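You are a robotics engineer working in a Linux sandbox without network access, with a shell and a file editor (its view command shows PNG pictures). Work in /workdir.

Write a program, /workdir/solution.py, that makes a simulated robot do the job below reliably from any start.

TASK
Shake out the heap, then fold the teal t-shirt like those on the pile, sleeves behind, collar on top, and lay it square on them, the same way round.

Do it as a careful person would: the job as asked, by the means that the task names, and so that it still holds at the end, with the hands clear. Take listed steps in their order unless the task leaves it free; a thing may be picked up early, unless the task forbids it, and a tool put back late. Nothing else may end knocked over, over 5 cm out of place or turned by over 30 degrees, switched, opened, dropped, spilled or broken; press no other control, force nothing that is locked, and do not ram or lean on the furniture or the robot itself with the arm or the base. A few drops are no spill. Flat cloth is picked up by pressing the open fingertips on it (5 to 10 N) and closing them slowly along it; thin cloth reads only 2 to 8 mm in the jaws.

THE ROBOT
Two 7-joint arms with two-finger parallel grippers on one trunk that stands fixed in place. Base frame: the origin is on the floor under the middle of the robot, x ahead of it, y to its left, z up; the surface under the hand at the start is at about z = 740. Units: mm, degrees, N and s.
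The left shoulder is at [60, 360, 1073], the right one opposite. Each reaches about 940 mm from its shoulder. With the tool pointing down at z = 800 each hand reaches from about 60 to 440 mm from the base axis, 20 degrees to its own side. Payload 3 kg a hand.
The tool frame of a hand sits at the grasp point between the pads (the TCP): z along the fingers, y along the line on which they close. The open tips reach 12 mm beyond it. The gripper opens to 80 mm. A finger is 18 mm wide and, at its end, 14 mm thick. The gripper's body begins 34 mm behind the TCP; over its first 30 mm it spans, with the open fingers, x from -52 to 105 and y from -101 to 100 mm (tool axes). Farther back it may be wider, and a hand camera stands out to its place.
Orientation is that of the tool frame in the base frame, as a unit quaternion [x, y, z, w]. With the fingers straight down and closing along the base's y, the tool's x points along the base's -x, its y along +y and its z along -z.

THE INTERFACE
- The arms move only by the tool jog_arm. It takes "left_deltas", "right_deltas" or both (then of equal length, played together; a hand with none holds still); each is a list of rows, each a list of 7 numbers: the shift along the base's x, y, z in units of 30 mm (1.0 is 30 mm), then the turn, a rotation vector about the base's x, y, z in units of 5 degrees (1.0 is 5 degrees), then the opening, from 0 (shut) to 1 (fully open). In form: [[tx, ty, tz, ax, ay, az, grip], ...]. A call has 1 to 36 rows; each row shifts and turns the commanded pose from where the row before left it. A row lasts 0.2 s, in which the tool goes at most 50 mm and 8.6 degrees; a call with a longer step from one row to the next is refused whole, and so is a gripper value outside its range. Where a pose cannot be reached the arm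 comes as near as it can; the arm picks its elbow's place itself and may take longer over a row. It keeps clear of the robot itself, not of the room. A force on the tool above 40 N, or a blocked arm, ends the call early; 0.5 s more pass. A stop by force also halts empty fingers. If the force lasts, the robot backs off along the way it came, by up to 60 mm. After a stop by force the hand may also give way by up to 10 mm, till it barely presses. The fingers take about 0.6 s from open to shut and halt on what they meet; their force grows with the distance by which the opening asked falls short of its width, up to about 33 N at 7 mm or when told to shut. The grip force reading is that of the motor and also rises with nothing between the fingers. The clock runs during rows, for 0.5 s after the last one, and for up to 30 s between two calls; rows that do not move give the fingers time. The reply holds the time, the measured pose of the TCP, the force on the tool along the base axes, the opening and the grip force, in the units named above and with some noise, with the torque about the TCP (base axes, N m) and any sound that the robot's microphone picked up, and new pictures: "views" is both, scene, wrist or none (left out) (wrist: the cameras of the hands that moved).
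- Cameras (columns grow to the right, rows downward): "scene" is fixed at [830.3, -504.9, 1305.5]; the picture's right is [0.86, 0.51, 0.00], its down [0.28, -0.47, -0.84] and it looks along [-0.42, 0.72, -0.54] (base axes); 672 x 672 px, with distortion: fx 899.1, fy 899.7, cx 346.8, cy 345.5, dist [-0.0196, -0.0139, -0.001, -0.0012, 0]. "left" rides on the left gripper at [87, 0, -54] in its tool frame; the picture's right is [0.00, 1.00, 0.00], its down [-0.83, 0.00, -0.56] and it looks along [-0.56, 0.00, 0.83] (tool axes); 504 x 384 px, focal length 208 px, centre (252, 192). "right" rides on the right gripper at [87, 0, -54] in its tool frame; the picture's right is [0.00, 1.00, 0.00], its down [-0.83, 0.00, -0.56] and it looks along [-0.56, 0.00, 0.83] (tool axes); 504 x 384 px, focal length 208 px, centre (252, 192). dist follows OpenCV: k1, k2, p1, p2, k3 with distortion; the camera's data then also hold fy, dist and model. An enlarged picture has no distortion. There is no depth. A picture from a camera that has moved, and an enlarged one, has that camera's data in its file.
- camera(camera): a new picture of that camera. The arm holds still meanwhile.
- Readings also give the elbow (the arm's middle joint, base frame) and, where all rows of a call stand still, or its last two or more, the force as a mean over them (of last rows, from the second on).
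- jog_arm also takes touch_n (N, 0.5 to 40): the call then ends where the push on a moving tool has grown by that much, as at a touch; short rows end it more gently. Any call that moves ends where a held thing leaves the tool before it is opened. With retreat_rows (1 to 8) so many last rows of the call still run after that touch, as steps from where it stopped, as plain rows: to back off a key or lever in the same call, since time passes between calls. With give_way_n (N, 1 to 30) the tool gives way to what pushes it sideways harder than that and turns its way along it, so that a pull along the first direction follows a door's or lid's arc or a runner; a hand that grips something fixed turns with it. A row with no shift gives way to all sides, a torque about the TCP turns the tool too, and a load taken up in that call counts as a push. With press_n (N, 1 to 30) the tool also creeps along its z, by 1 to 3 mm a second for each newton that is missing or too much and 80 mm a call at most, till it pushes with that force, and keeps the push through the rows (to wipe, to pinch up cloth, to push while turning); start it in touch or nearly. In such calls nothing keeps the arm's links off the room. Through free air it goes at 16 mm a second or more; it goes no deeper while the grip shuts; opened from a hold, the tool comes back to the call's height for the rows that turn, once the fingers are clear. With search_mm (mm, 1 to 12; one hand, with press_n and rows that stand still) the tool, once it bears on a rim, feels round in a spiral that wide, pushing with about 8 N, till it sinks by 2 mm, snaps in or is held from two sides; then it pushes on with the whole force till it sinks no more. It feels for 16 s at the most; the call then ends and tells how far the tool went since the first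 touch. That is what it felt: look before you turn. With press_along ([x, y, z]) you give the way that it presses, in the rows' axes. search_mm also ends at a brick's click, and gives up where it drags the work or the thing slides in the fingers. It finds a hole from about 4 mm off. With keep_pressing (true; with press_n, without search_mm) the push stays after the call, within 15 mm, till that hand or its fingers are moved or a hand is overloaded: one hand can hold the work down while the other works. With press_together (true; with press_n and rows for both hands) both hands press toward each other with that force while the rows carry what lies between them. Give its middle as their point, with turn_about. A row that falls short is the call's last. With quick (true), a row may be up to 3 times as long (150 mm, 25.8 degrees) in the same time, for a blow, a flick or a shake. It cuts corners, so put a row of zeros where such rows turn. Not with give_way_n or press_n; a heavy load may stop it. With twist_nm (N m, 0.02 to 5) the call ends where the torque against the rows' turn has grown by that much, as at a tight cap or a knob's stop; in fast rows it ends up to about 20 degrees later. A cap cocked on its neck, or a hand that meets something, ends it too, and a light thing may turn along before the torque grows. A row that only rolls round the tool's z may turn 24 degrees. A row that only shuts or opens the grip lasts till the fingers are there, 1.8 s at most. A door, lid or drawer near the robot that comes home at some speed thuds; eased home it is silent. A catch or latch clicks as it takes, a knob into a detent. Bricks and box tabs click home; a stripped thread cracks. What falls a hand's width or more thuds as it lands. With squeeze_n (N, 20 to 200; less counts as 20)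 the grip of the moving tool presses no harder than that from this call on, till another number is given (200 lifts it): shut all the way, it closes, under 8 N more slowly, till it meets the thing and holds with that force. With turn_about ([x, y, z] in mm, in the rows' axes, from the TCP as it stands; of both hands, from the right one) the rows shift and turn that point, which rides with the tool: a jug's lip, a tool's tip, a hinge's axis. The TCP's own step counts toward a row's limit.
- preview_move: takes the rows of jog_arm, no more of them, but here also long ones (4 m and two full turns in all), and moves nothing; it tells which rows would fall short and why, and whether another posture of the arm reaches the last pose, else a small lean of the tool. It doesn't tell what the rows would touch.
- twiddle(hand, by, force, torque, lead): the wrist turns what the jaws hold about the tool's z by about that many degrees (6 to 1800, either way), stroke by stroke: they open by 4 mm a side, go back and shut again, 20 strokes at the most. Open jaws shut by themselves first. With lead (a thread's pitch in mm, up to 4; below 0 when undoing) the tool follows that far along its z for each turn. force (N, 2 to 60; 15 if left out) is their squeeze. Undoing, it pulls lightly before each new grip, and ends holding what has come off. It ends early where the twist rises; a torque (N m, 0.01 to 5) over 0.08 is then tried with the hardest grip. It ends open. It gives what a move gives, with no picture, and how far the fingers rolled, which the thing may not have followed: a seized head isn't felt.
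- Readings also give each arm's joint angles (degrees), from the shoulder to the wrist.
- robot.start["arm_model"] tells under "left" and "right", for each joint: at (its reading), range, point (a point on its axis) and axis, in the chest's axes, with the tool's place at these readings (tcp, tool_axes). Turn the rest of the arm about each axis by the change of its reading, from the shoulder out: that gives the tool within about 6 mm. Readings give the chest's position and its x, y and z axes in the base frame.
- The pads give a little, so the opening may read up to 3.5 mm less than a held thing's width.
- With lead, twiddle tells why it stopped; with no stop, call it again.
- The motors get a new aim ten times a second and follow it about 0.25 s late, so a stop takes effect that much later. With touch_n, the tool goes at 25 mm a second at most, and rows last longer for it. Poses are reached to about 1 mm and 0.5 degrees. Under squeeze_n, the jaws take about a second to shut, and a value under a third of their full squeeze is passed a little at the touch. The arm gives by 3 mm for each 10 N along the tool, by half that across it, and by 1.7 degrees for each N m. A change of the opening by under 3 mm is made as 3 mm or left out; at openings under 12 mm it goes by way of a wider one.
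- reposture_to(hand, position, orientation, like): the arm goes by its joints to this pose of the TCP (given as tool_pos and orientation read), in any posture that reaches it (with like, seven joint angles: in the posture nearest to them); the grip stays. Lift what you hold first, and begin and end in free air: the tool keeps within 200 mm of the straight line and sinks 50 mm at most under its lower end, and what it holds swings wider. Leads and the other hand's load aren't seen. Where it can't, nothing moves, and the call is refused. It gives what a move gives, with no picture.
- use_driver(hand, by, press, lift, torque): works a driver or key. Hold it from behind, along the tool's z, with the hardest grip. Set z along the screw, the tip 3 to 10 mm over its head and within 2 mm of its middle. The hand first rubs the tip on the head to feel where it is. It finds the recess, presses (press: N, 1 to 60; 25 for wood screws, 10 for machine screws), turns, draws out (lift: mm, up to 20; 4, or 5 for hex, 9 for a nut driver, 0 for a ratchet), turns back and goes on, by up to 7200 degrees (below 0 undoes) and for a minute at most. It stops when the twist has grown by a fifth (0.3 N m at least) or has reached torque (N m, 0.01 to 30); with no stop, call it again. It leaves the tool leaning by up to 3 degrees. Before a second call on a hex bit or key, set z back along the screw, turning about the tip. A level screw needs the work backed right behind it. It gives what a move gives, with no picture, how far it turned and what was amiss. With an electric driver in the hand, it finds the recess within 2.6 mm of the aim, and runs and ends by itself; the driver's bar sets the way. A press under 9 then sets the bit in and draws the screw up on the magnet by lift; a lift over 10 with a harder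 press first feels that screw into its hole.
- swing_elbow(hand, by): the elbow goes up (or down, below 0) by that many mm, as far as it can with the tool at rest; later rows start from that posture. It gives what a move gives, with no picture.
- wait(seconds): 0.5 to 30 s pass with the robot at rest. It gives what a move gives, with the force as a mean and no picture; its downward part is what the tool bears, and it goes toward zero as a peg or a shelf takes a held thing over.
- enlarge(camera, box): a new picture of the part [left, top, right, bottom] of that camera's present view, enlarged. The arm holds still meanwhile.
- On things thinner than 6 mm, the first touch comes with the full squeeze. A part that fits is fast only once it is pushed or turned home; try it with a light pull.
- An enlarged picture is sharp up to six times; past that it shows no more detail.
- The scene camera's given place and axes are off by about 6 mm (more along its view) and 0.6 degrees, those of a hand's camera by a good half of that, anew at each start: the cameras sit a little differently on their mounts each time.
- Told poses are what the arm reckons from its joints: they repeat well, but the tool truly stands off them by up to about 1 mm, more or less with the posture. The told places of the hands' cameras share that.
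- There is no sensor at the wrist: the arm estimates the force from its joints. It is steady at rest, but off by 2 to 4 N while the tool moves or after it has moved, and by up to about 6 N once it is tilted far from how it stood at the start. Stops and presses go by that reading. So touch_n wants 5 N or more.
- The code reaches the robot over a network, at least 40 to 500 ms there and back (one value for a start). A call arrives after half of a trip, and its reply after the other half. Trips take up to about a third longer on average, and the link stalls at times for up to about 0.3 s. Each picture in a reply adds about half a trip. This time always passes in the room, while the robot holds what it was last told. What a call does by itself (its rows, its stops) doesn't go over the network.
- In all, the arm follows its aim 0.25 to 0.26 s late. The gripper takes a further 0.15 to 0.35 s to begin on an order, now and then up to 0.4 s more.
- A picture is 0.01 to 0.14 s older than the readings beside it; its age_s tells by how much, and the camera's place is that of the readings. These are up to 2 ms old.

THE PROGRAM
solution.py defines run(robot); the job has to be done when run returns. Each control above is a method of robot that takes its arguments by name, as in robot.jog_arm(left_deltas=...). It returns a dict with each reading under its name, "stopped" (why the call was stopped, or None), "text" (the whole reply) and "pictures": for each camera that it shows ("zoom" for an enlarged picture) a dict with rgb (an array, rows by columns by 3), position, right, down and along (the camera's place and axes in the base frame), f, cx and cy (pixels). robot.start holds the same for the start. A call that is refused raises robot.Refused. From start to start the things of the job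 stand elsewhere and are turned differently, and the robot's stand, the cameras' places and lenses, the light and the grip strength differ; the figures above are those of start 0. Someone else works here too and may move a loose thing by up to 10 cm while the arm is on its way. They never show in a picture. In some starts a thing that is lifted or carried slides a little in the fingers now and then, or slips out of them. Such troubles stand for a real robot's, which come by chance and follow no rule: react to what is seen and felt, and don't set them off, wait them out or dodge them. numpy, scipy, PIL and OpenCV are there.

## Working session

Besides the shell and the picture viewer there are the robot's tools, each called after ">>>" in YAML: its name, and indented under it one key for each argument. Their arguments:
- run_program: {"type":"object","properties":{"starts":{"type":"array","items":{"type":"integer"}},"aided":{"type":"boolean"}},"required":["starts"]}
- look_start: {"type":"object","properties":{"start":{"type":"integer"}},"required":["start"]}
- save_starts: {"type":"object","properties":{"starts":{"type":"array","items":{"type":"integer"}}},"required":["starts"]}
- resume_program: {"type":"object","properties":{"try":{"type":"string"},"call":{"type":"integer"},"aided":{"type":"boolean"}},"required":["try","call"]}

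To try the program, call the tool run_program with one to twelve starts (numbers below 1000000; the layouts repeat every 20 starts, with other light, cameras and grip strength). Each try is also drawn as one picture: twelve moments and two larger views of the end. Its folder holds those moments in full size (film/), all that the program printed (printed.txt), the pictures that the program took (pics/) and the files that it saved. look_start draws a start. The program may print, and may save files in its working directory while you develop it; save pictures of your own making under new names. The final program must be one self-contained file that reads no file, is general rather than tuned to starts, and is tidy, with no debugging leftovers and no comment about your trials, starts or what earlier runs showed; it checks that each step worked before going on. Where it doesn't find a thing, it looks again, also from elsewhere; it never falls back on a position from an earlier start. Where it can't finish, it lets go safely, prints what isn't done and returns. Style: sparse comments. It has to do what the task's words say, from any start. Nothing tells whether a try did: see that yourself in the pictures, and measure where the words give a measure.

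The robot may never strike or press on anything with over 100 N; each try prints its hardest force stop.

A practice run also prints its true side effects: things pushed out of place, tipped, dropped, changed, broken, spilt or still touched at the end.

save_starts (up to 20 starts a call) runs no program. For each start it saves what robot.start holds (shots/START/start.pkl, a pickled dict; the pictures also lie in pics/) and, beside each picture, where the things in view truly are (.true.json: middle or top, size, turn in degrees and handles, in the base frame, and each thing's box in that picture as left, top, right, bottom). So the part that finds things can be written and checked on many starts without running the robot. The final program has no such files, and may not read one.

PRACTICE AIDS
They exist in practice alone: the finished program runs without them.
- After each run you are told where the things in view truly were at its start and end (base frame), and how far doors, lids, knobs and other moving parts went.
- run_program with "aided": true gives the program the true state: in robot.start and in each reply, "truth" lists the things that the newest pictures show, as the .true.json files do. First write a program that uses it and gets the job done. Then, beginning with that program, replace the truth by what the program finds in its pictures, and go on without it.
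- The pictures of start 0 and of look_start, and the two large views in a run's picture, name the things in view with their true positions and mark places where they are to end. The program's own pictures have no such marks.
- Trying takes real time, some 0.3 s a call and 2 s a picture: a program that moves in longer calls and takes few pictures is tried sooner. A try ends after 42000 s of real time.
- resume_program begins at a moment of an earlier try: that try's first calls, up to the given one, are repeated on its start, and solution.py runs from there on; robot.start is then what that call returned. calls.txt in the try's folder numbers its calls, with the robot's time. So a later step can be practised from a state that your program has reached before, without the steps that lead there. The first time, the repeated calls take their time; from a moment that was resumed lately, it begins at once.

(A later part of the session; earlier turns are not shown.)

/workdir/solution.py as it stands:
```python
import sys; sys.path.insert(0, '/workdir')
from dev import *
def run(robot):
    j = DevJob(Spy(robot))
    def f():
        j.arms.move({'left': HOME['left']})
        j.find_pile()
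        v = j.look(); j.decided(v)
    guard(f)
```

```bash
cd /workdir; grep -h -A12 -E "Traceback" runs/019_*/log.txt | head -30; grep -h "== pile" runs/019_*/log.txt; cat runs/019_start0/log.txt | cut -c1-200
```

```text
== pile 462.5 -566.5 dir 17.4 size 177.8 214.0 top 782.0 [0.15 0.99] ([461.0, -568.0, 779.0], 16.0)
== pile 452.0 -559.3 dir 8.7 size 177.0 213.4 top 780.8 [0.17 0.99] ([453.0, -556.0, 779.0], 8.0)
== pile 432.7 -573.1 dir -1.2 size 176.7 213.1 top 777.6 [0.13 0.92] ([436.0, -574.0, 779.0], -2.0)
== pile 452.2 -549.0 dir 23.6 size 177.0 213.5 top 773.0 [0.19 0.98] ([454.0, -549.0, 779.0], 23.0)
== pile 462.5 -534.8 dir -13.4 size 177.1 213.4 top 782.7 [0.12 0.98] ([464.0, -533.0, 779.0], -14.0)
== pile 423.3 -497.0 dir -1.9 size 175.3 212.3 top 784.6 [0.15 1.  ] ([427.0, -494.0, 779.0], -3.0)
== pile 449.1 -602.4 dir -14.5 size 175.5 211.8 top 790.6 [0.18 1.  ] ([446.0, -605.0, 779.0], -15.0)
== pile 461.7 -446.3 dir -3.8 size 175.9 212.8 top 785.7 [0.16 0.99] ([468.0, -445.0, 779.0], -5.0)
== pile 460.4 -570.5 dir 6.5 size 176.9 213.5 top 782.0 [0.16 0.96] ([462.0, -572.0, 779.0], 5.0)
== pile 455.1 -485.8 dir -22.0 size 179.0 215.5 top 781.1 [0.11 0.88] ([463.0, -486.0, 779.0], -23.0)
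== pile 438.3 -603.4 dir 8.0 size 178.4 214.0 top 778.5 [0.13 0.96] ([447.0, -603.0, 779.0], 7.0)
== pile 462.1 -481.9 dir -10.5 size 176.6 213.2 top 780.2 [0.21 0.98] ([467.0, -484.0, 779.0], -11.0)
1  jog_ t=1(1) |560 300 1080 F2 w80.2 q1,126 |537 -195 1076 F1 w80.2 q6,126 left joints allow a turn about the tool's z of: [220.0, -110.0]
2 find_pile jog_ t=3(2) |560 300 1080 F2 w80.2 q1,126 |522 -500 1106 F3 w80.2 q-11,100 right joints allow a turn about the tool's z of: [130.0, -190.0]
3 find_pile.picture came T (566 -155 741) (494 -163 741) (438 -61 741) (542 -236 741) (403 -137 745) 0.2 top 851.0
4 find_pile jog_ t=5(2) |560 300 1080 F1 w80.2 q1,126 |504 -621 1047 F3 w80.2 q-16,101 right joints allow a turn about the tool's z of: [150.0, -190.0]
5 find_pile.picture came T (566 -155 741) (494 -163 741) (438 -61 741) (542 -236 741) (403 -137 745) 0.2 top 851.0
6 find_pile jog_ t=7(2) |560 300 1080 F3 w80.2 q1,126 |504 -511 1047 F2 w80.2 q-11,110 right joints allow a turn about the tool's z of: [130.0, -190.0]
7 find_pile.picture came T (566 -155 741) (494 -163 741) (438 -61 741) (542 -236 741) (403 -137 745) 0.2 top 851.0
8 find_pile.enlarged enla
== pile 462.5 -566.5 dir 17.4 size 177.8 214.0 top 782.0 [0.15 0.99] ([461.0, -568.0, 779.0], 16.0)
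9 look.home jog_ t=10(3) |560 299 1080 F1 w80.2 q1,126 |581 -99 1158 F4 w80.2 q7,79 left joints allow a turn about the tool's z of: [220.0, -110.0]  right joints allow a turn about the tool's z of: [1
10 view.picture came T (566 -155 741) (494 -163 741) (438 -61 741) (542 -236 741) (403 -137 745) 0.2 top 851.0
11 view.enlarged enla
== top00 area 30
```

```bash
cd /workdir && ls && wc -l core.py dev.py solution.py && cat core.py
```

```text
__pycache__
collars.pkl
core.py
dev.py
fit.py
kin.py
lib.py
mont.py
pics
runs
shots
solution.py
start0
tcol.py
tcol2.py
tfit.py
tv.py
  790 core.py
   53 dev.py
    9 solution.py
  852 total
"""Shake out a heaped teal t-shirt, fold it like those on the pile and lay it on them."""
import cv2
import numpy as np
from scipy.optimize import minimize
from scipy.spatial.transform import Rotation


def V(*values):
    return np.array(values, float)


def unit(v):
    return v / np.linalg.norm(v)


def along(degrees):
    return V(np.cos(np.radians(degrees)), np.sin(np.radians(degrees)))


def heading(v):
    return np.degrees(np.arctan2(v[1], v[0]))


def perp(v):
    return V(-v[1], v[0])


def wrap(angle, middle, period=360):
    return middle + (angle - middle + period / 2) % period - period / 2


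def dist(points, point):
    return np.linalg.norm(points - point, axis=-1)


class Trouble(Exception):
    """A step did not work, so the scene has to be looked at again."""


# ---------------------------------------------------------------- the workplace and the hands

HANDS = ('left', 'right')
SIGN = {'left': 1, 'right': -1}
TABLE, NEAR_EDGE, LEFT_EDGE = 740.0, 262.0, 115.0
LANE = -90.0  # y of the strip of table that both hands reach
X, Y = V(1, 0), V(0, 1)
DOWN = Rotation.from_quat([0, 1, 0, 0])
CAMERA = V(87, 0, -54)
HULL = np.array([(x, y, z) for x in (-52, 0, 35) for y in range(-101, 102, 20) for z in (-34, -64)]
                + [(x, y, -34) for x in (70, 105) for y in (-25, 0, 25)]
                + [(x, y, 12) for x in (-9, 9) for y in (-38, 0, 38)], float)


def pose(xy, z, yaw=0.0, lean=(0, 0), grip=1.0):
    """A hand's place, its turn, the degrees its fingers point toward x and y, and its opening."""
    return V(*xy, z, yaw, *lean, grip)


def moved(p, by=(0, 0), up=0.0, grip=None):
    return pose(p[:2] + by, p[2] + up, p[3], p[4:6], p[6] if grip is None else grip)


def leaning(lean):
    return Rotation.from_rotvec(np.radians([lean[1], -lean[0], 0]))


def attitude(p):
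    return leaning(p[4:6]) * Rotation.from_euler('z', p[3], degrees=True) * DOWN


def hull(p):
    return p[:3] + attitude(p).apply(HULL)


def outward(hand, xy):
    return xy - V(60, 360 * SIGN[hand])


def easy_yaw(hand, xy):
    """The middle of the wrist's range at this place."""
    return heading(outward(hand, xy)) - 45 * SIGN[hand]


def reaches(hand, p):
    wrist = p[:3] - attitude(p).apply([0, 0, 210])
    return 300 < np.linalg.norm(outward(hand, wrist[:2])) < 780 and abs(p[3] - easy_yaw(hand, p[:2])) < 150


def looking_down(xy, z, tilt=0.0):
    p = pose(xy, z, 0, (tilt - 34, 0))
    p[:3] -= attitude(p).apply(CAMERA)
    return p


HOME = {'left': pose((560, 300), 1080), 'right': looking_down((520, -100), 1240, 12.5)}
HOME_JOINTS = {'left': [7, -2, 0, 118, 0, 60, 7], 'right': [22, 18, 0, 80, 8, 96, 24]}


class Arms:
    def __init__(self, robot):
        self.robot = robot
        self.at = {h: pose((0, 0), 0, grip=float(robot.start[h + '_grip_width'] > 20)) for h in HANDS}
        self.note(robot.start)

    def note(self, reply):
        self.reply = reply
        for h in HANDS:
            x, y, z = reply[h + '_tool_pos']
            turn = Rotation.from_quat(reply[h + '_orientation'])
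            fingers = turn.apply([0, 0, 1])
            lean = fingers[:2] / (np.linalg.norm(fingers[:2]) + 1e-9) * np.degrees(np.arccos(min(1, -fingers[2])))
            yaw = np.degrees((leaning(lean).inv() * turn * DOWN.inv()).as_rotvec()[2])
            self.at[h] = pose((x, y), z, wrap(yaw, easy_yaw(h, V(x, y))), lean, self.at[h][6])

    def holds(self, hand):
        return self.at[hand][6] == 0 and self.reply[hand + '_grip_width'] > 0.6

    def move(self, *legs, views='none', **options):
        """Each leg gives poses by hand, and either its rows or its step in mm a row."""
        hands = [h for h in HANDS if any(h in leg for leg in legs)]
        track = [{h: self.at[h] for h in hands}]
        for leg in legs:
            start = track[-1]
            change = {h: leg.get(h, start[h]) - start[h] for h in hands}
            count = leg.get('rows') or int(np.ceil(max(1, *(
                max(np.linalg.norm(d[:3]) / leg.get('step', 45), np.linalg.norm(d[3:6]) / 8) for d in change.values()))))
            track += [{h: start[h] + change[h] * ((k + 1) / count) for h in hands} for k in range(count)]
        for first in range(0, len(track) - 1, 36):
            part = track[first:first + 37]
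            rows = {h + '_deltas': [
                [*((b[h] - a[h])[:3] / 30).tolist(),
                 *(np.degrees((attitude(b[h]) * attitude(a[h]).inv()).as_rotvec()) / 5).tolist(),
                 float(np.clip(b[h][6], 0, 1))] for a, b in zip(part, part[1:])] for h in hands}
            carrying = [h for h in hands if self.holds(h) and all(p[h][6] == 0 for p in part)]
            try:
                reply = self.robot.jog_arm(views=views if part[-1] is track[-1] else 'none', **rows, **options)
            except self.robot.Refused as refusal:
                raise Trouble(f'move refused: {refusal}')
            for h in hands:
                self.at[h] = part[-1][h]
            self.note(reply)
            if reply['stopped']:
                raise Trouble(f"move stopped: {reply['stopped']}")
            for h in hands:
                miss = (self.at[h] - part[-1][h])[:2 if 'press_n' in options else 3]
                if np.linalg.norm(miss) > 14:
                    raise Trouble(f'the {h} hand fell short')
            for h in carrying:
                if not self.holds(h):
                    raise Trouble(f'the cloth slipped from the {h} hand')
        return reply

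    def reposture(self, hand):
        p = HOME[hand]
        try:
            self.note(self.robot.reposture_to(hand=hand, position=p[:3].tolist(), like=HOME_JOINTS[hand],
                                              orientation=attitude(p).as_quat().tolist()))
        except self.robot.Refused:
            pass

    def home(self):
        self.move(HOME)
        for h in HANDS:
            if abs(self.reply[h + '_joint angles'][2]) > 22:
                self.reposture(h)

    def shake(self, hands, stroke):
        top = {h: self.at[h] for h in hands}
        low = {h: moved(p, up=-stroke) for h, p in top.items()}
        self.move(*[dict(leg, rows=1) for leg in (low, top) * 2], quick=True)


# ---------------------------------------------------------------- pictures

CORNER = V(200, -900)  # top views have a pixel a millimetre, rows along x and columns along y
GRID = np.moveaxis(np.mgrid[:800, :1150], 0, -1) + CORNER
ON_TABLE = (GRID[..., 0] > NEAR_EDGE - 25) & (GRID[..., 1] < LEFT_EDGE + 45)


def project(picture, xy, z):
    d = np.concatenate([xy, np.full(xy.shape[:-1] + (1,), z)], -1) - picture['position']
    depth = np.maximum(d @ picture['along'], 1)
    return (picture['cx'] + picture['f'] * (d @ picture['right']) / depth,
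            picture['cy'] + picture['f'] * (d @ picture['down']) / depth)


def top_view(picture, z, grid=GRID):
    u, v = project(picture, grid, z)
    return cv2.remap(picture['rgb'], u.astype('f'), v.astype('f'), cv2.INTER_CUBIC)


def teal(rgb):
    r, g, b = np.moveaxis(cv2.GaussianBlur(rgb.astype('f'), (0, 0), 0.8), -1, 0)
    return (g - r > 0.17 * (g + 8)) & (b - r > 0.08 * (g + 8))


def largest(mask):
    """The largest patch of a mask, with its holes filled."""
    mask = cv2.morphologyEx(mask.astype(np.uint8), cv2.MORPH_OPEN, np.ones((3, 3), np.uint8))
    rims = cv2.findContours(mask, cv2.RETR_EXTERNAL, cv2.CHAIN_APPROX_NONE)[0]
    patch = np.zeros_like(mask)
    if rims:
        cv2.fillPoly(patch, [max(rims, key=cv2.contourArea)], 1)
    return patch > 0


def chroma(rgb):
    logs = np.log(cv2.GaussianBlur(rgb.astype('f'), (0, 0), 1.5) + 8)
    return np.dstack([logs[..., 0] - logs[..., 1], (logs[..., 2] - logs[..., 1]) / 2])


def top_of_pile(rgb):
    """The patch that has the colour of the middle of the largest other thing on the table."""
    seen = (GRID[..., 0] > NEAR_EDGE + 10) & (GRID[..., 1] < LEFT_EDGE - 10) & (rgb.max(2) > 25) & ~teal(rgb)
    colour = chroma(rgb)
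    thing = largest(seen & (dist(colour, np.median(colour[seen], 0)) > 0.2))
    if thing.sum() < 15000:
        return np.zeros_like(thing)
    depth = cv2.distanceTransform(thing.astype(np.uint8), cv2.DIST_L2, 3)
    return largest(seen & (dist(colour, np.median(colour[depth > 0.7 * depth.max()], 0)) < 0.17))


def neckline(picture, z, collar, up):
    """How clearly the deep front neckline shows below this point."""
    v, u = np.mgrid[40:-120:-1, -110:111]
    patch = top_view(picture, z, collar + u[..., None] * perp(up) + v[..., None] * up)
    grey = np.log(patch.astype('f').sum(2) + 10)
    dark = np.clip(cv2.GaussianBlur(grey, (0, 0), 4) - cv2.GaussianBlur(grey, (0, 0), 1.2), -0.04, 0.04)
    t = np.linspace(-0.92, 0.92, 100)
    best = 0.0
    for turn in range(-18, 19, 6):
        for width, depth in ((52, 52), (58, 46), (58, 54), (64, 48)):
            arc = np.outer(width * t, along(turn)) + np.outer(depth * np.abs(t) ** 2.3 - 65, along(turn + 90))
            around = np.array([dark[i - 24:i + 25, j - 24:j + 25] for i, j in np.int32(np.c_[40.5 - arc[:, 1], 110.5 + arc[:, 0]])])
            best = max(best, around.reshape(5, 20, 49, 49).mean(1).min(0).max() / 0.04)
    return best


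class Box:
    """A frame on the table: u runs across a shirt and v toward its collar."""

    def __init__(self, origin, up):
        self.origin, self.up, self.side = origin, up, -perp(up)

    def local(self, xy):
        return (xy - self.origin) @ np.array([self.side, self.up]).T

    def world(self, uv):
        return self.origin + np.asarray(uv) @ np.array([self.side, self.up])


def rectangle(points, toward):
    """The frame, width and length of an oblong patch; v is the axis nearest to toward."""
    box = Box(points.mean(0), toward)
    for _ in range(3):
        u, v = box.local(points).T
        stations = np.linspace(*np.percentile(v, [14, 80]), 12)
        edges = np.array([(u[near].min(), u[near].max()) for near in np.abs(v - stations[:, None]) < 4])
        slope, offset = np.polyfit(stations, edges.mean(1), 1)
        box = Box(box.world((offset, sum(np.percentile(v, [0.2, 99.8])) / 2)), unit(box.up + slope * box.side))
    return box, float(np.median(np.diff(edges))), float(np.ptp(np.percentile(v, [0.2, 99.8])))


# ---------------------------------------------------------------- the shirt's outline

HEM, ARMPIT, SHOULDER, COLLAR = V(159, 0), V(163, 256), V(138, 396), V(53, 440)
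CUFF = V(195, 239), V(246, 324)
CELL = 5.0


def draw_pattern():
    """Layers: the body, the body with its sleeves, and where loose sleeves may lie."""
    half = [HEM, ARMPIT, SHOULDER, V(62, 428), COLLAR, V(0, 427)]
    layers = np.zeros((3, 600, 700), np.uint8)
    for s in (1, -1):
        for layer, outline in ((0, half + [V(0, 0)]), (1, half + [V(0, 0)]), (1, [ARMPIT, *CUFF, SHOULDER])):
            cv2.fillPoly(layers[layer], [np.int32(np.array(outline) * (s, 1) + (350, 80))], 1)
        cv2.circle(layers[2], (350 + s * 185, 390), 95, 1, -1)
    return cv2.resize(np.dstack(layers).astype('f'), None, fx=1 / CELL, fy=1 / CELL, interpolation=cv2.INTER_AREA)


PATTERN = draw_pattern()


class Shape(Box):
    """The pattern lying on the table, with at most one straight fold."""

    def __init__(self, x, y, turn, fold_turn=90.0, fold_at=-500.0):
        super().__init__(V(x, y) - 220 * along(turn), along(turn))
        self.normal = along(fold_turn)
        self.offset = fold_at + 220 * self.normal[1]
        self.misfit = np.inf

    def depth(self, uv):
        return uv @ self.normal - self.offset

    def mirrored(self, uv):
        return uv - 2 * self.depth(uv) * self.normal

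    def place(self, uv):
        return self.world(uv if self.depth(uv) > 0 else self.mirrored(uv))

    def is_bare(self, uv):
        """Whether the other side of the fold leaves this point of the pattern free."""
        column, row = np.int32((self.mirrored(uv) + (350, 80)) / CELL)
        return not (0 <= row < PATTERN.shape[0] and 0 <= column < PATTERN.shape[1] and PATTERN[row, column, 0] > 0.5)

    def draw(self, corner, n):
        axes, shift = np.array([self.side, self.up])[:, ::-1] * CELL, self.local(corner)
        flip = np.eye(2) - 2 * np.outer(self.normal, self.normal)
        parts = [cv2.warpAffine(PATTERN, np.c_[a, t + (348, 78)] / CELL, (n, n), flags=cv2.INTER_LINEAR | cv2.WARP_INVERSE_MAP)
                 for a, t in ((axes, shift), (flip @ axes, self.mirrored(shift)))]
        gx, gy, base = np.float32([*(self.normal @ axes), self.depth(shift)]) / CELL
        k = np.arange(n, dtype='f')
        return np.maximum(*parts) * np.clip(gx * k + gy * k[:, None] + base + 0.5, 0, 1)[..., None]


class View:
    """The shirt's silhouette as seen from above."""
    N = 128

    def __init__(self, picture, z):
        self.picture, self.z = picture, z
        self.mask = largest(teal(top_view(picture, z)) & ON_TABLE)
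        self.points = GRID[self.mask]
        if len(self.points) < 4000:
            raise Trouble('the shirt is not in sight')
        self.centre = self.points.mean(0)
        self.corner = self.centre - CELL * self.N / 2
        row, column = self.corner - CORNER
        self.coarse = cv2.warpAffine(cv2.blur(self.mask.astype('f'), (5, 5)), np.float32([[CELL, 0, column], [0, CELL, row]]),
                                     (self.N, self.N), flags=cv2.INTER_LINEAR | cv2.WARP_INVERSE_MAP)
        self.area = len(self.points) / CELL ** 2

    def misfit(self, params):
        body, whole, loose = np.moveaxis(Shape(*params).draw(self.corner, self.N), -1, 0)
        wrong = np.abs(self.coarse - whole) * (1 - 0.7 * loose * (1 - body))
        return float(wrong.sum() + self.area - self.coarse.sum()) / self.area

    def refine(self, *params):
        simplex = np.vstack([params, params + np.diag([10, 10, 5, 5, 10][:len(params)])])
        result = minimize(self.misfit, params, method='Nelder-Mead',
                          options=dict(initial_simplex=simplex, xatol=0.5, fatol=3e-4, maxfev=350))
        shape = Shape(*result.x)
        shape.misfit = result.fun
        return shape

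    def fit_flat(self):
        turns = sorted(range(0, 360, 10), key=lambda turn: self.misfit((*self.centre, turn)))
        return min((self.refine(*self.centre, turn) for turn in turns[:3]), key=lambda s: s.misfit)

    def fit_folded(self):
        """Tries every fold of the pattern along each long edge of the silhouette."""
        rim = cv2.approxPolyDP(cv2.convexHull(self.points.astype('f')), 14, True)[:, 0].astype(float)
        edges = sorted(zip(rim, np.roll(rim, -1, 0)), key=lambda e: -dist(*e))[:4]
        inward = [heading(perp(b - a) * np.sign(perp(b - a) @ (self.centre - a))) for a, b in edges]
        cells = (np.moveaxis(np.mgrid[:self.N, :self.N], 0, -1) - self.N / 2) * CELL
        seeds = []
        for fold in [(turn, at) for turn in range(0, 360, 10) for at in range(-200, 21, 20)]:
< truncated lines 382-534 >
...       """A grip just inside the farthest of these points, closing across the way out or along it."""
        points = self.graspable(points)
        while len(points) > 200:
            tip = points[np.argmax(points @ out)]
            p = self.grip_pose(hand, points[dist(points, tip) < 30].mean(0), (perp(out), out))
            if p is not None:
                return p
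            points = points[points @ out < tip @ out - 12]
        return None

    def let_go(self, away=None):
        """Opens the hands, wipes the held edge flat and rises."""
        opened = {h: moved(p, grip=0.35) for h, p in self.arms.at.items() if p[6] == 0}
        wiped = {h: self.pile.above(moved(p, (0, 0) if away is None else away, 6)) for h, p in opened.items()}
        self.arms.move(dict(opened, rows=1), dict(wiped, step=14), {h: moved(p, up=45) for h, p in wiped.items()})

    def rise(self, hands, by=110):
        """Goes up, and outward where the arm is folded tight."""
        legs = {}
        for h in hands:
            p = self.arms.at[h]
            out = outward(h, p[:2])
            legs[h] = moved(p, unit(out) * np.clip(400 - np.linalg.norm(out), 0, 90), by)
        self.arms.move(legs)

    # ------------------------------------------------------------ shaking out

    def lay(self, grips, length, away, end, height):
        """Shakes the shirt out between both hands and draws it down onto the table."""
        arms = self.arms
        span = grips['left'][:2] - grips['right'][:2]
        turn, half = 90 - heading(span), np.linalg.norm(span) / 2
        limit = self.pile.left_edge() + 45
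        fits = min(half, (LEFT_EDGE + 35 - limit) / 2)
        lane = max(LANE + min(0, 205 - half), limit + fits)

        def both(x, z, lean, half=fits, step=40):
            return dict({h: self.pile.above(pose((x, lane + SIGN[h] * half), z, p[3] + turn, (lean, 0), 0))
                         for h, p in grips.items()}, step=step)

        top = TABLE + length
        arms.move({h: moved(arms.at[h], up=50) for h in HANDS}, both(540, top + 150, 10, half))
        arms.shake(HANDS, 130)
        s = 1 if away else -1
        start, lean = (290, -15) if away else (770, 35)
        arms.move(both(start, top + 50, lean), {'rows': 3}, both(start + 38 * s, top + 10, lean),
                  both(end - 25 * s, height + 22, 11 * s), both(end, height, 12 * s, step=25))
        self.let_go(30 * s * X)
        self.rise(HANDS)

    def hang(self, grip, view):
        """Lifts the shirt by one point and shakes it; returns its lowest point."""
        arms = self.arms
        watch = pose((520, 290), 915, -90, (0, -42))
        arms.move({'left': watch, 'right': moved(grip, up=220)})
        self.pinch({'right': grip}, view, thickness=18)
        self.rise(['right'], 140)
        arms.move({'right': pose((520, -70), 1290, 0, (15, 0), 0)})
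        arms.shake(['right'], 140)
        picture = arms.move({'left': watch, 'rows': 3}, views='wrist')['pictures']['left']
        v, u = np.nonzero(largest(teal(picture['rgb'])))
        rays = picture['along'] + np.outer((u - picture['cx']) / picture['f'], picture['right']) \
            + np.outer((v - picture['cy']) / picture['f'], picture['down'])
        points = picture['position'] + rays * ((-70 - picture['position'][1]) / rays[:, 1:2])
        if len(points) < 300 or points[:, 2].max() < 1020:
            raise Trouble('the shirt does not hang from the hand')
        return points[np.argmin(points[:, 2])]

    def shake_out(self, view):
        """Hangs the shirt from a tip, takes its lowest point with the other hand and spreads it."""
        arms = self.arms
        points = self.graspable(view.points)
        for old in self.tried[-2:]:
            points = points[dist(points, old) > 60]
        if len(points) < 500:
            points = view.points
        tip = points[np.argmax(dist(points, view.centre))]
        self.tried.append(tip)
        grip = self.tip_grip('right', view, points, unit(tip - view.centre))
        for again in (True, True, False):
            if grip is None:
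                raise Trouble('the shirt is out of reach')
            low = self.hang(grip, view)
            length = 1290 - low[2]
            x = np.clip(2 * 520 - low[0] - 40, 440, 560)
            touch = pose((x, -10), TABLE + length + 15, 0, (10, 0), 0)
            if length > 400 or not again:
                break
            arms.move({'right': moved(touch, 40 * Y), 'left': HOME['left']},
                      {'right': self.pile.above(pose((x, 30 - 0.8 * length), TABLE + 70, grip=0))})
            self.let_go()
            view = self.look()
            grip = self.tip_grip('right', view, view.points, Y)
        picture = arms.move({'right': touch}, {'right': pose((x, -245), TABLE + max(length - 170, 130), grip=0),
                                               'left': pose((500, 20), 1020, -90, (0, 22), 0.5), 'step': 35},
                            views='wrist')['pictures']['left']
        view = View(picture, TABLE + 4)
        grip = self.tip_grip('left', view, view.points, Y)
        self.pinch({'left': grip})
        half = (length - 25) / 2
        self.lay({h: pose(SIGN[h] * half * Y, 0, 0 if h == 'right' else grip[3]) for h in HANDS}, 250, False, 385, 785)

    def sleeve_grips(self, view, shape):
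        ends = [V(195 * s, 310) for s in (1, -1)]
        if not all(shape.is_bare(uv) for uv in ends):
            return None
        ends = sorted(map(shape.place, ends), key=lambda p: -p[1])
        out = unit(ends[0] - ends[1])
        grips = {h: self.tip_grip(h, view, view.near(p, 75), SIGN[h] * out) for h, p in zip(HANDS, ends)}
        if any(p is None for p in grips.values()) or grips['left'][1] - grips['right'][1] < 220:
            return None
        return grips

    def hem_grips(self, view, shape):
        """Grips across the hem at its two corners, and the way from the hem into the shirt."""
        corners = [V(145 * s, 15) for s in (1, -1)]
        depths = [shape.depth(uv) for uv in corners]
        if depths[0] * depths[1] < 900 or not all(shape.is_bare(uv) for uv in corners):
            return None
        inward = unit(shape.place(V(0, 20)) - shape.place(V(0, 10)))
        if abs(inward[0]) < 0.75:
            return None
        across, grips = perp(inward) * np.sign(inward[0]), {}
        for h, corner in zip(HANDS, sorted(map(shape.place, corners), key=lambda p: -p[1])):
            side = view.edge(corner + 12 * inward, SIGN[h] * across)
            point = view.edge(side - 14 * SIGN[h] * across, -inward, 60) + 8 * inward
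            grips[h] = self.grip_pose(h, point, [inward])
            if grips[h] is None or point[1] > LEFT_EDGE - 5:
                return None
        return grips, inward

    def spread(self):
        """Works toward a shirt that lies flat and face down in the lane, and returns its view and shape."""
        for _ in range(12):
            view = self.look()
            flat, folded = view.fit_flat(), view.fit_folded()
            is_flat = flat.misfit < min(0.065, folded.misfit + 0.025)
            shape = flat if is_flat else folded
            hem = self.hem_grips(view, shape) if shape.misfit < 0.085 else None
            sleeves = self.sleeve_grips(view, shape) if shape.misfit < 0.11 else None
            self.decided(view, shape, is_flat, hem, sleeves)
            if hem:
                grips, inward = hem
                collar = shape.place(V(0, 430))
                face_up = self.shows_front(view, collar, unit(collar - shape.place(V(0, 429))))
                if shape.depth(V(0, 430)) * shape.depth(V(0, 0)) < 0:
                    face_up = not face_up
                if is_flat and not face_up and abs(inward[0]) > 0.97 and dist(shape.world((0, 220)), V(525, LANE)) < 45:
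                    return view, shape
                self.pinch(grips, view, {h: 12 * inward for h in HANDS})
                away = (inward[0] < 0) != face_up
                self.lay({h: self.arms.at[h] for h in HANDS}, 420, away, 720 if away else 345, 763)
            elif sleeves:
                self.pinch(sleeves, view, thickness=12)
                self.lay({h: self.arms.at[h] for h in HANDS}, 320, False, 370, 775)
            else:
                self.shake_out(view)
        raise Trouble('the shirt would not lie flat')

    def decided(self, *args):
        pass

    # ------------------------------------------------------------ folding

    def carry_over(self, ends, heights):
        """Both hands swing what they hold over to the end poses."""
        legs = []
        for angle in np.linspace(0, np.pi, 11)[1:]:
            share = (1 - np.cos(angle)) / 2
            legs.append(dict({h: moved(self.arms.at[h] + share * (p - self.arms.at[h]), up=heights[h] * np.sin(angle))
                              for h, p in ends.items()}, step=30))
        self.arms.move(*legs)

    def fold_side(self, view, shape, side, line):
        """Folds one side, with its sleeve, onto the back; line is the distance of the fold from the middle."""
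        arms = self.arms
        out = side * shape.side
        own, other = HANDS if out[1] > 0 else HANDS[::-1]
        hem_hand, sleeve_hand = (own, other) if shape.up[0] < 0 else (other, own)
        hem_edge = view.edge(view.edge(shape.world((side * 140, 10)), -shape.up) + 16 * shape.up, out)
        grips = {hem_hand: self.grip_pose(hem_hand, hem_edge - 8 * out, [out, unit(out - 0.8 * shape.up)])}
        sleeve = shape.local(view.near(shape.world((side * 190, 340)), 60)) * (side, 1)
        reach = min(180, sleeve[:, 0].max() - 22)
        top_edge = view.edge(shape.world((side * reach, 350)), shape.up)
        grips[sleeve_hand] = self.grip_pose(sleeve_hand, top_edge - 10 * shape.up, [shape.up])
        if any(p is None for p in grips.values()):
            raise Trouble('the side of the shirt is out of reach')
        aside = pose((480, 200 * SIGN[other]), 870, grips[other][3], grip=0.5)
        arms.move({own: moved(grips[own], up=260), other: aside}, {other: moved(grips[other], up=62)})
        closing = along(grips[hem_hand][3] + 90)
        self.pinch(grips, view, {hem_hand: -18 * closing * np.sign(closing @ out), sleeve_hand: -14 * shape.up})
        ends, heights = {}, {}
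        for h, edge, beyond, z in ((hem_hand, hem_edge, 20, 768), (sleeve_hand, top_edge, 4, 772)):
            u = side * shape.local(edge)[0]
            target = 2 * (line + 4) - u + beyond
            p = arms.at[h]
            ends[h] = pose(p[:2] + out * (target - side * shape.local(p[:2])[0]), z, p[3], grip=0)
            heights[h] = 0.75 * (u - line - beyond)
        self.carry_over(ends, heights)
        self.let_go(-14 * out)
        arms.move({own: moved(arms.at[own], up=200)}, {other: aside})

    def fold_sides(self, view, shape):
        half = self.pile.width / 2 + 8
        side = int(np.sign(shape.side[1]))
        self.fold_side(view, shape, side, half)
        view = self.look(TABLE + 6)
        shape = view.refine(*shape.world((0, 220)), heading(shape.up), 90 + 90 * side, -half)
        self.decided(view, shape)
        if shape.misfit > 0.09:
            raise Trouble('the first side fold went wrong')
        self.fold_side(view, shape, -side, half)
        view = self.look(TABLE + 8)
        strip, width, length = rectangle(view.points, shape.up)
        self.decided(view, width, length)
        if abs(width - 2 * half) > 25 or abs(length - COLLAR[1]) > 30:
            raise Trouble('the side folds went wrong')
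        return view, strip, length

    def fold_length(self, view, strip, length):
        """Folds the hem up to the back of the collar."""
        arms = self.arms
        across = perp(strip.up) * np.sign(strip.up[0])
        grips = {}
        for h in HANDS:
            point = view.edge(strip.world((0, -length / 2)) + 73 * SIGN[h] * across, -strip.up) + 14 * strip.up
            grips[h] = pose(point, TABLE + 15, heading(across) - 90 - 90 * SIGN[h], -12 * SIGN[h] * across, 50 / 80)
        arms.move({h: moved(p, 70 * SIGN[h] * across + (540 - p[0]) * X / 4, 200) for h, p in grips.items()})
        self.pinch(grips, view, {h: 23 * strip.up for h in HANDS}, thickness=11)
        top = 2 * (self.pile.length + 12) - length
        ends = {h: pose(strip.world((0, length / 2 - top - 44)) + 73 * SIGN[h] * across, 784, p[3], p[4:6] - 15 * strip.up, 0)
                for h, p in grips.items()}
        self.carry_over(ends, {h: 150 for h in HANDS})
        self.let_go(25 * strip.up)
        arms.move({h: moved(arms.at[h], 110 * SIGN[h] * across + (520 - arms.at[h][0]) * X / 2, 110) for h in HANDS})
        view = self.look(TABLE + 20)
        packet, width, length = rectangle(view.points, strip.up)
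        self.decided(view, width, length)
        if abs(width - self.pile.width) > 35 or abs(length - self.pile.length) > 35:
            raise Trouble('the cross fold went wrong')
        return view, packet, length

    # ------------------------------------------------------------ stacking

    def stack(self, view, packet, length):
        """Lifts the folded shirt by its fold and draws it down onto the pile, turning it face up."""
        arms, pile = self.arms, self.pile
        point = view.edge(packet.world((0, -length / 2)), -packet.up) + 10 * packet.up
        yaw = wrap(heading(packet.up) + 90, 90, 180)
        grip = pose(point, TABLE + 18, yaw, 12 * packet.up, 60 / 80)
        arms.move({'right': moved(grip, up=200)})
        self.pinch({'right': grip}, view, {'right': 28 * packet.up}, thickness=18)
        p = arms.at['right']
        arms.move({'right': moved(p, 20 * packet.up, 60), 'step': 20},
                  {'right': pose(p[:2] + 80 * packet.up, p[2] + 180, yaw, grip=0), 'step': 25},
                  {'right': pose(p[:2] + 80 * packet.up, 1070, yaw, grip=0), 'step': 25})
        yaw = wrap(yaw + heading(pile.up) - heading(-packet.up), easy_yaw('right', pile.origin))

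        def over(v, height, lean, step):
            return {'right': pose(pile.world((0, v - pile.length / 2)), pile.top + height, yaw, lean * pile.up, 0), 'step': step}

        arms.move(over(pile.length + 50, 275, 15, 30), {'rows': 3})
        arms.move(over(pile.length + 50, 185, 15, 25), over(pile.length - 40, 165, 15, 18),
                  over(85, 95, 8, 18), over(28, 34, 0, 14))
        p = moved(arms.at['right'], grip=0.6)
        arms.move({'right': p, 'rows': 2}, {'right': moved(p, -26 * pile.up, 8), 'step': 10}, {'right': moved(p, up=110)})

    def inspect(self):
        self.arms.move({'right': looking_down(self.pile.origin, 1170)})
        view = self.view(self.pile.top + 16)
        self.decided(view)

    def work(self):
        self.find_pile()
        view, shape = self.spread()
        view, strip, length = self.fold_sides(view, shape)
        view, packet, length = self.fold_length(view, strip, length)
        self.stack(view, packet, length)
        self.inspect()
```

```bash
cd /workdir && cat dev.py solution.py tv.py mont.py; ls runs
```

```text
import os, sys, time, pickle, traceback
import numpy as np, cv2
import core
from core import *
LOG = open('log.txt', 'w')
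def log(*a): print(*a, file=LOG, flush=True)
START = int(os.getcwd().split('start')[-1])
class Spy:
    def __init__(s, r): s.r = r; s.start = r.start; s.Refused = r.Refused; s.n = 0; s.truth = {}
    def __getattr__(s, name):
        def call(**k):
            t0 = time.time(); r = getattr(s.r, name)(**k); s.n += 1
            who = [f.name for f in traceback.extract_stack()[:-1] if f.filename.endswith('core.py') and f.name not in ('move', 'work', 'run')][-2:]
            out = f"{s.n} {'.'.join(who)} {name[:4]}"
            if 'left_tool_pos' in r and name not in ('camera', 'enlarge'):
                out += f" t={r['time']:.0f}({time.time()-t0:.0f})"
                for h in HANDS:
                    q = r[h + '_joint angles']
                    out += f" |%.0f %.0f %.0f" % tuple(r[h+'_tool_pos']) + " F%.0f" % np.linalg.norm(r[h+'_ft_force']) + f" w{r[h+'_grip_width']:.1f} q{q[2]:.0f},{q[3]:.0f}"
                if r['stopped']: out += ' STOPPED ' + str(r['stopped'])
                out += ' '.join(' ' + l for l in r['text'].split('\n') if not any(l.startswith(k) for k in ('time', 'left_', 'right_', 'chest', 'truth')))[:200]
            for t in r.get('truth') or []:
                s.truth[t['name']] = t
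                if t['name'] == 'teal t-shirt' and name == 'camera': out += ' T ' + ' '.join('(%d %d %d)' % tuple(c) for c in t['own_corners'] + [t['neck']]) + f" {t['lies_open']} top {t['top_z']}"
            log(out)
            return r
        return call
def legacy(picture, z):
    return top_view(picture, z)[:, 100:, ::-1].copy()
class DevJob(core.Job):
    k = 0
    def decided(s, view, *a):
        im = legacy(view.wide, view.z); z = legacy(view.picture, view.z); ok = cv2.erode((z.max(2) > 0).astype(np.uint8), np.ones((5, 5))) > 0; im[ok] = z[ok]
        cv2.imwrite(f'top{s.k:02d}.png', im)
        txt = []
        for x in a:
            if isinstance(x, Shape):
                txt.append('fit %.3f o=%d,%d up=%d fold %d %d' % (x.misfit, *x.origin, heading(x.up), heading(x.normal), x.offset))
                pickle.dump((x.origin, x.up, x.normal, x.offset, x.misfit), open(f'top{s.k:02d}.pkl', 'wb'))
            elif isinstance(x, (float, np.floating)): txt.append('%.1f' % x)
            elif isinstance(x, str): txt.append(x)
            else: txt.append(str(bool(x)))
        log(f'== top{s.k:02d} area {len(view.points)//1000}', *txt); s.k += 1
    def shows_front(s, *a):
        r = super().shows_front(*a); log('== front', r); return r
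    def hang(s, *a):
        r = super().hang(*a); log('== hang', r.round()); return r
    def find_pile(s):
        super().find_pile(); p = s.pile; t = s.robot.truth.get('folded orange t-shirt')
        log('== pile %.1f %.1f dir %.1f size %.1f %.1f top %.1f' % (*p.origin, heading(p.up), p.width, p.length, p.top), np.round(s.ends, 2), t and (t['centre'], t['yaw'] + 90))
def guard(f):
    try: f()
    except Exception: log(traceback.format_exc())
import sys; sys.path.insert(0, '/workdir')
from dev import *
def run(robot):
    j = DevJob(Spy(robot))
    def f():
        j.arms.move({'left': HOME['left']})
        j.find_pile()
        v = j.look(); j.decided(v)
    guard(f)
import sys, cv2, numpy as np, os
def tv(f, box=(240, 800, -400, 200), s=1.0, label=None):
    im = cv2.imread(f) if isinstance(f, str) else f
    if im is None: return np.zeros((int((box[1]-box[0])*s), int((box[3]-box[2])*s), 3), np.uint8)
    x0, x1, y0, y1 = box
    im = cv2.resize(im[x0-200:x1-200, y0+800:y1+800], None, fx=s, fy=s, interpolation=cv2.INTER_CUBIC if s > 1 else cv2.INTER_AREA)
    for x in range(-(-x0//100)*100, x1, 100):
        cv2.putText(im, str(x), (0, int((x-x0)*s)+4), 0, 0.35, (0,255,255), 1)
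        for y in range(-(-y0//100)*100, y1, 100):
            cv2.drawMarker(im, (int((y-y0)*s), int((x-x0)*s)), (0,255,255), cv2.MARKER_CROSS, 5, 1)
    for y in range(-(-y0//100)*100, y1, 100): cv2.putText(im, str(y), (int((y-y0)*s)-12, im.shape[0]-3), 0, 0.35, (0,255,255), 1)
    if label or isinstance(f, str): cv2.putText(im, label or f.replace('runs/','').replace('_start','_')[:-4][-28:], (30, 12), 0, 0.45, (0,0,255), 1)
    return im
def grid(ims, cols, out='/workdir/pics/m.png'):
    ims = list(ims)
    while len(ims) % cols: ims.append(np.zeros_like(ims[0]))
    cv2.imwrite(out, np.vstack([np.hstack(ims[i:i+cols]) for i in range(0, len(ims), cols)]))
if __name__ == '__main__':
    a = sys.argv[1:]; box = (240, 800, -400, 200)
    if ',' in a[0]: box = tuple(map(int, a.pop(0).split(',')))
    cols, s = int(a[0]), float(a[1])
    grid([tv(f, box, s) for f in a[2:]], min(cols, len(a) - 2))
import sys, cv2, numpy as np, os
def mont(files, out, cols=3, w=504, h=None):
    ims=[]
    for f in files:
        im=cv2.imread(f) if isinstance(f,str) else f
        if im is None: print('missing',f); continue
        if h is None: h=int(w*384/504)
        s=min(w/im.shape[1],h/im.shape[0])
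        im=cv2.resize(im,None,fx=s,fy=s,interpolation=cv2.INTER_AREA if s<1 else cv2.INTER_CUBIC)
        c=np.zeros((h,w,3),np.uint8); c[:min(h,im.shape[0]),:min(w,im.shape[1])]=im[:h,:w]
        if isinstance(f,str): cv2.putText(c,os.path.basename(f)[:-4],(4,16),0,0.55,(0,0,255),2)
        ims.append(c)
    while len(ims)%cols: ims.append(np.zeros_like(ims[0]))
    cv2.imwrite(out,np.vstack([np.hstack(ims[i:i+cols]) for i in range(0,len(ims),cols)]))
if __name__=='__main__':
    if os.path.exists('/workdir/pics/m.png'): os.remove('/workdir/pics/m.png')
    cols=int(sys.argv[1]); w=sys.argv[2]
    h=None
    if 'x' in w: w,h=map(int,w.split('x'))
    mont(sys.argv[3:],'/workdir/pics/m.png',cols,int(w),h)
002_start1
003_start0
004_start5
005_start0
005_start5
006_start0
007_start0
008_start0
009_start0
010_start0
011_start0
012_start0
013_start0
013_start1
013_start10
013_start11
013_start2
013_start3
013_start4
013_start5
013_start6
013_start7
013_start8
013_start9
014_start6
015_start6
016_start6
017_start6
018_start6
019_start0
019_start1
019_start10
019_start11
019_start2
019_start3
019_start4
019_start5
019_start6
019_start7
019_start8
019_start9
```

```bash
cd /workdir && sed -n 378,538p core.py
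```

```text
class Pile(Box):
    def __init__(self, box, width, length, top):
        super().__init__(box.origin, box.up)
        self.width, self.length, self.top = width, length, top

    def covers(self, xy, margin):
        return (np.abs(self.local(xy)) < V(self.width, self.length) / 2 + margin).all(-1)

    def is_clear(self, p):
        points = hull(p)
        return not (self.covers(points[:, :2], 16) & (points[:, 2] < self.top + 8)).any()

    def above(self, p):
        """The pose, raised as far as it takes to clear the pile."""
        while not self.is_clear(p):
            p = moved(p, up=3)
        return p

    def left_edge(self):
        return max(self.world((u * self.width / 2, v * self.length / 2))[1] for u in (1, -1) for v in (1, -1))


# ---------------------------------------------------------------- the job

class Job:
    def __init__(self, robot):
        self.robot, self.arms = robot, Arms(robot)
        self.pile = None
        self.tried = []

    def picture(self, hand='right'):
        return self.robot.camera(camera=hand)['pictures'][hand]

    def enlarged(self, picture, points, z):
        """An enlarged picture of these points, from the right hand's present view."""
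        u, v = project(picture, points, z)
        box = np.clip([u.min() - 8, v.min() - 8, u.max() + 8, v.max() + 8], 0, picture['rgb'].shape[1::-1] * 2)
        try:
            return self.robot.enlarge(camera='right', box=[int(c) for c in box])['pictures']['zoom']
        except self.robot.Refused:
            return picture

    def view(self, z):
        picture = self.picture()
        view = View(self.enlarged(picture, View(picture, z).points, z), z)
        view.wide = picture
        return view

    def look(self, z=TABLE + 4):
        self.arms.home()
        for place in ((480, -450), (700, -250), None):
            try:
                view = self.view(z)
                if dist(view.centre, self.arms.at['right'][:2]) < 260 or place is None:
                    return view
                place = np.clip(view.centre, (440, -600), (700, -100))
            except Trouble:
                if place is None:
                    raise
            self.arms.move({'right': looking_down(place, 1220, 8)})

    def shows_front(self, view, collar, up):
        square = collar - 35 * up + 130 * np.array([X, -X, Y, -Y])
        return neckline(self.enlarged(view.wide, square, view.z), view.z, collar, up) > 0.55

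    def find_pile(self):
        """Measures the top shirt of the pile; its height is the one at which two views agree."""
        for place in ((480, -500), (480, -100), (650, -650), (700, -300)):
            self.arms.move({'right': looking_down(place, 1200)})
            points = GRID[top_of_pile(top_view(self.picture(), TABLE + 45))]
            if len(points) > 15000:
                break
        else:
            raise Trouble('the pile is not in sight')
        pictures, middles = [], []
        for side in (-1, 1):
            self.arms.move({'right': looking_down(points.mean(0) + side * 55 * Y, 1140)})
            pictures.append(self.picture())
            middles.append(GRID[top_of_pile(top_view(pictures[-1], TABLE + 45))].mean(0))
        a, b = (np.array(p['position']) for p in pictures)
        top = a[2] - (a[2] - TABLE - 45) / (1 - (middles[1] - middles[0])[1] / (b - a)[1])
        points = GRID[top_of_pile(top_view(pictures[1], top))]
        if len(points) < 15000 or not TABLE < top < TABLE + 150:
            raise Trouble('the pile could not be measured')
        zoom = self.enlarged(pictures[1], points + 0.3 * (points - points.mean(0)), top)
        box, width, length = rectangle(points, np.linalg.eigh(np.cov(points.T))[1][:, 1])
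        ends = [neckline(zoom, top, box.origin + up * (length / 2 - 10), up) for up in (box.up, -box.up)]
        self.ends = ends
        box, width, length = rectangle(points, box.up * np.sign(ends[0] - ends[1]))
        self.pile = Pile(box, width, length, top)

    # ------------------------------------------------------------ taking hold

    def grip_pose(self, hand, point, closings, opening=40):
        """A pose on the cloth that the hand reaches and that clears the pile, or None."""
        z = (self.pile.top if self.pile.covers(point, -10) else TABLE) + 15
        for closing in closings:
            own = heading(outward(hand, point)) - 30 * SIGN[hand]
            first = wrap(heading(closing) + 90, own, 180)
            for tilt in (0, 8, -8, 16, 24):
                for yaw in (first, first - 180 * np.sign(first - easy_yaw(hand, point))):
                    p = pose(point, z, yaw, -tilt * along(yaw), opening / 80)
                    if reaches(hand, p) and self.pile.is_clear(p):
                        return p
        return None

    def pinch(self, grips, view=None, slides=None, thickness=6):
        """Presses the open fingertips on the cloth and closes them, sliding as they close."""
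        arms = self.arms
        if any(p is None for p in grips.values()):
            raise Trouble('the cloth is out of reach')
        over = {h: moved(p, up=max(45, min(125, arms.at[h][2] - p[2]))) for h, p in grips.items()}
        reply = arms.move(over, views='wrist' if view else 'none')
        for h, p in grips.items() if view else ():
            disc = dist(GRID, p[:2]) < 45
            now = teal(top_view(reply['pictures'][h], view.z))[disc]
            if np.mean(now != view.mask[disc]) > 0.3:
                raise Trouble('the shirt is no longer where it was')
        arms.move({h: moved(p, up=thickness + 22) for h, p in grips.items()},
                  dict({h: moved(p, up=thickness) for h, p in grips.items()}, step=12))
        arms.move(dict({h: arms.at[h] for h in grips}, rows=2 + thickness // 4), press_n=7)
        slides = slides or {h: 4 * along(p[3]) for h, p in grips.items()}
        arms.move(dict({h: moved(arms.at[h], slides[h], grip=0) for h in grips}, rows=7), press_n=7)
        for h in grips:
            if not arms.holds(h):
                raise Trouble(f'the {h} hand caught no cloth')

    def graspable(self, points):
        inside = (points[:, 0] > NEAR_EDGE + 12) & (points[:, 1] < LEFT_EDGE - 12)
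        return points[inside & (self.pile.covers(points, -25) | ~self.pile.covers(points, 28))]

    def tip_grip(self, hand, view, points, out):
        """A grip just inside the farthest of these points, closing across the way out or along it."""
        points = self.graspable(points)
        while len(points) > 200:
            tip = points[np.argmax(points @ out)]
            p = self.grip_pose(hand, points[dist(points, tip) < 30].mean(0), (perp(out), out))
            if p is not None:
                return p
            points = points[points @ out < tip @ out - 12]
        return None

    def let_go(self, away=None):
        """Opens the hands, wipes the held edge flat and rises."""
        opened = {h: moved(p, grip=0.35) for h, p in self.arms.at.items() if p[6] == 0}
        wiped = {h: self.pile.above(moved(p, (0, 0) if away is None else away, 6)) for h, p in opened.items()}
        self.arms.move(dict(opened, rows=1), dict(wiped, step=14), {h: moved(p, up=45) for h, p in wiped.items()})

    def rise(self, hands, by=110):
        """Goes up, and outward where the arm is folded tight."""
        legs = {}
        for h in hands:
            p = self.arms.at[h]
            out = outward(h, p[:2])
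            legs[h] = moved(p, unit(out) * np.clip(400 - np.linalg.norm(out), 0, 90), by)
        self.arms.move(legs)

    # ------------------------------------------------------------ shaking out
```

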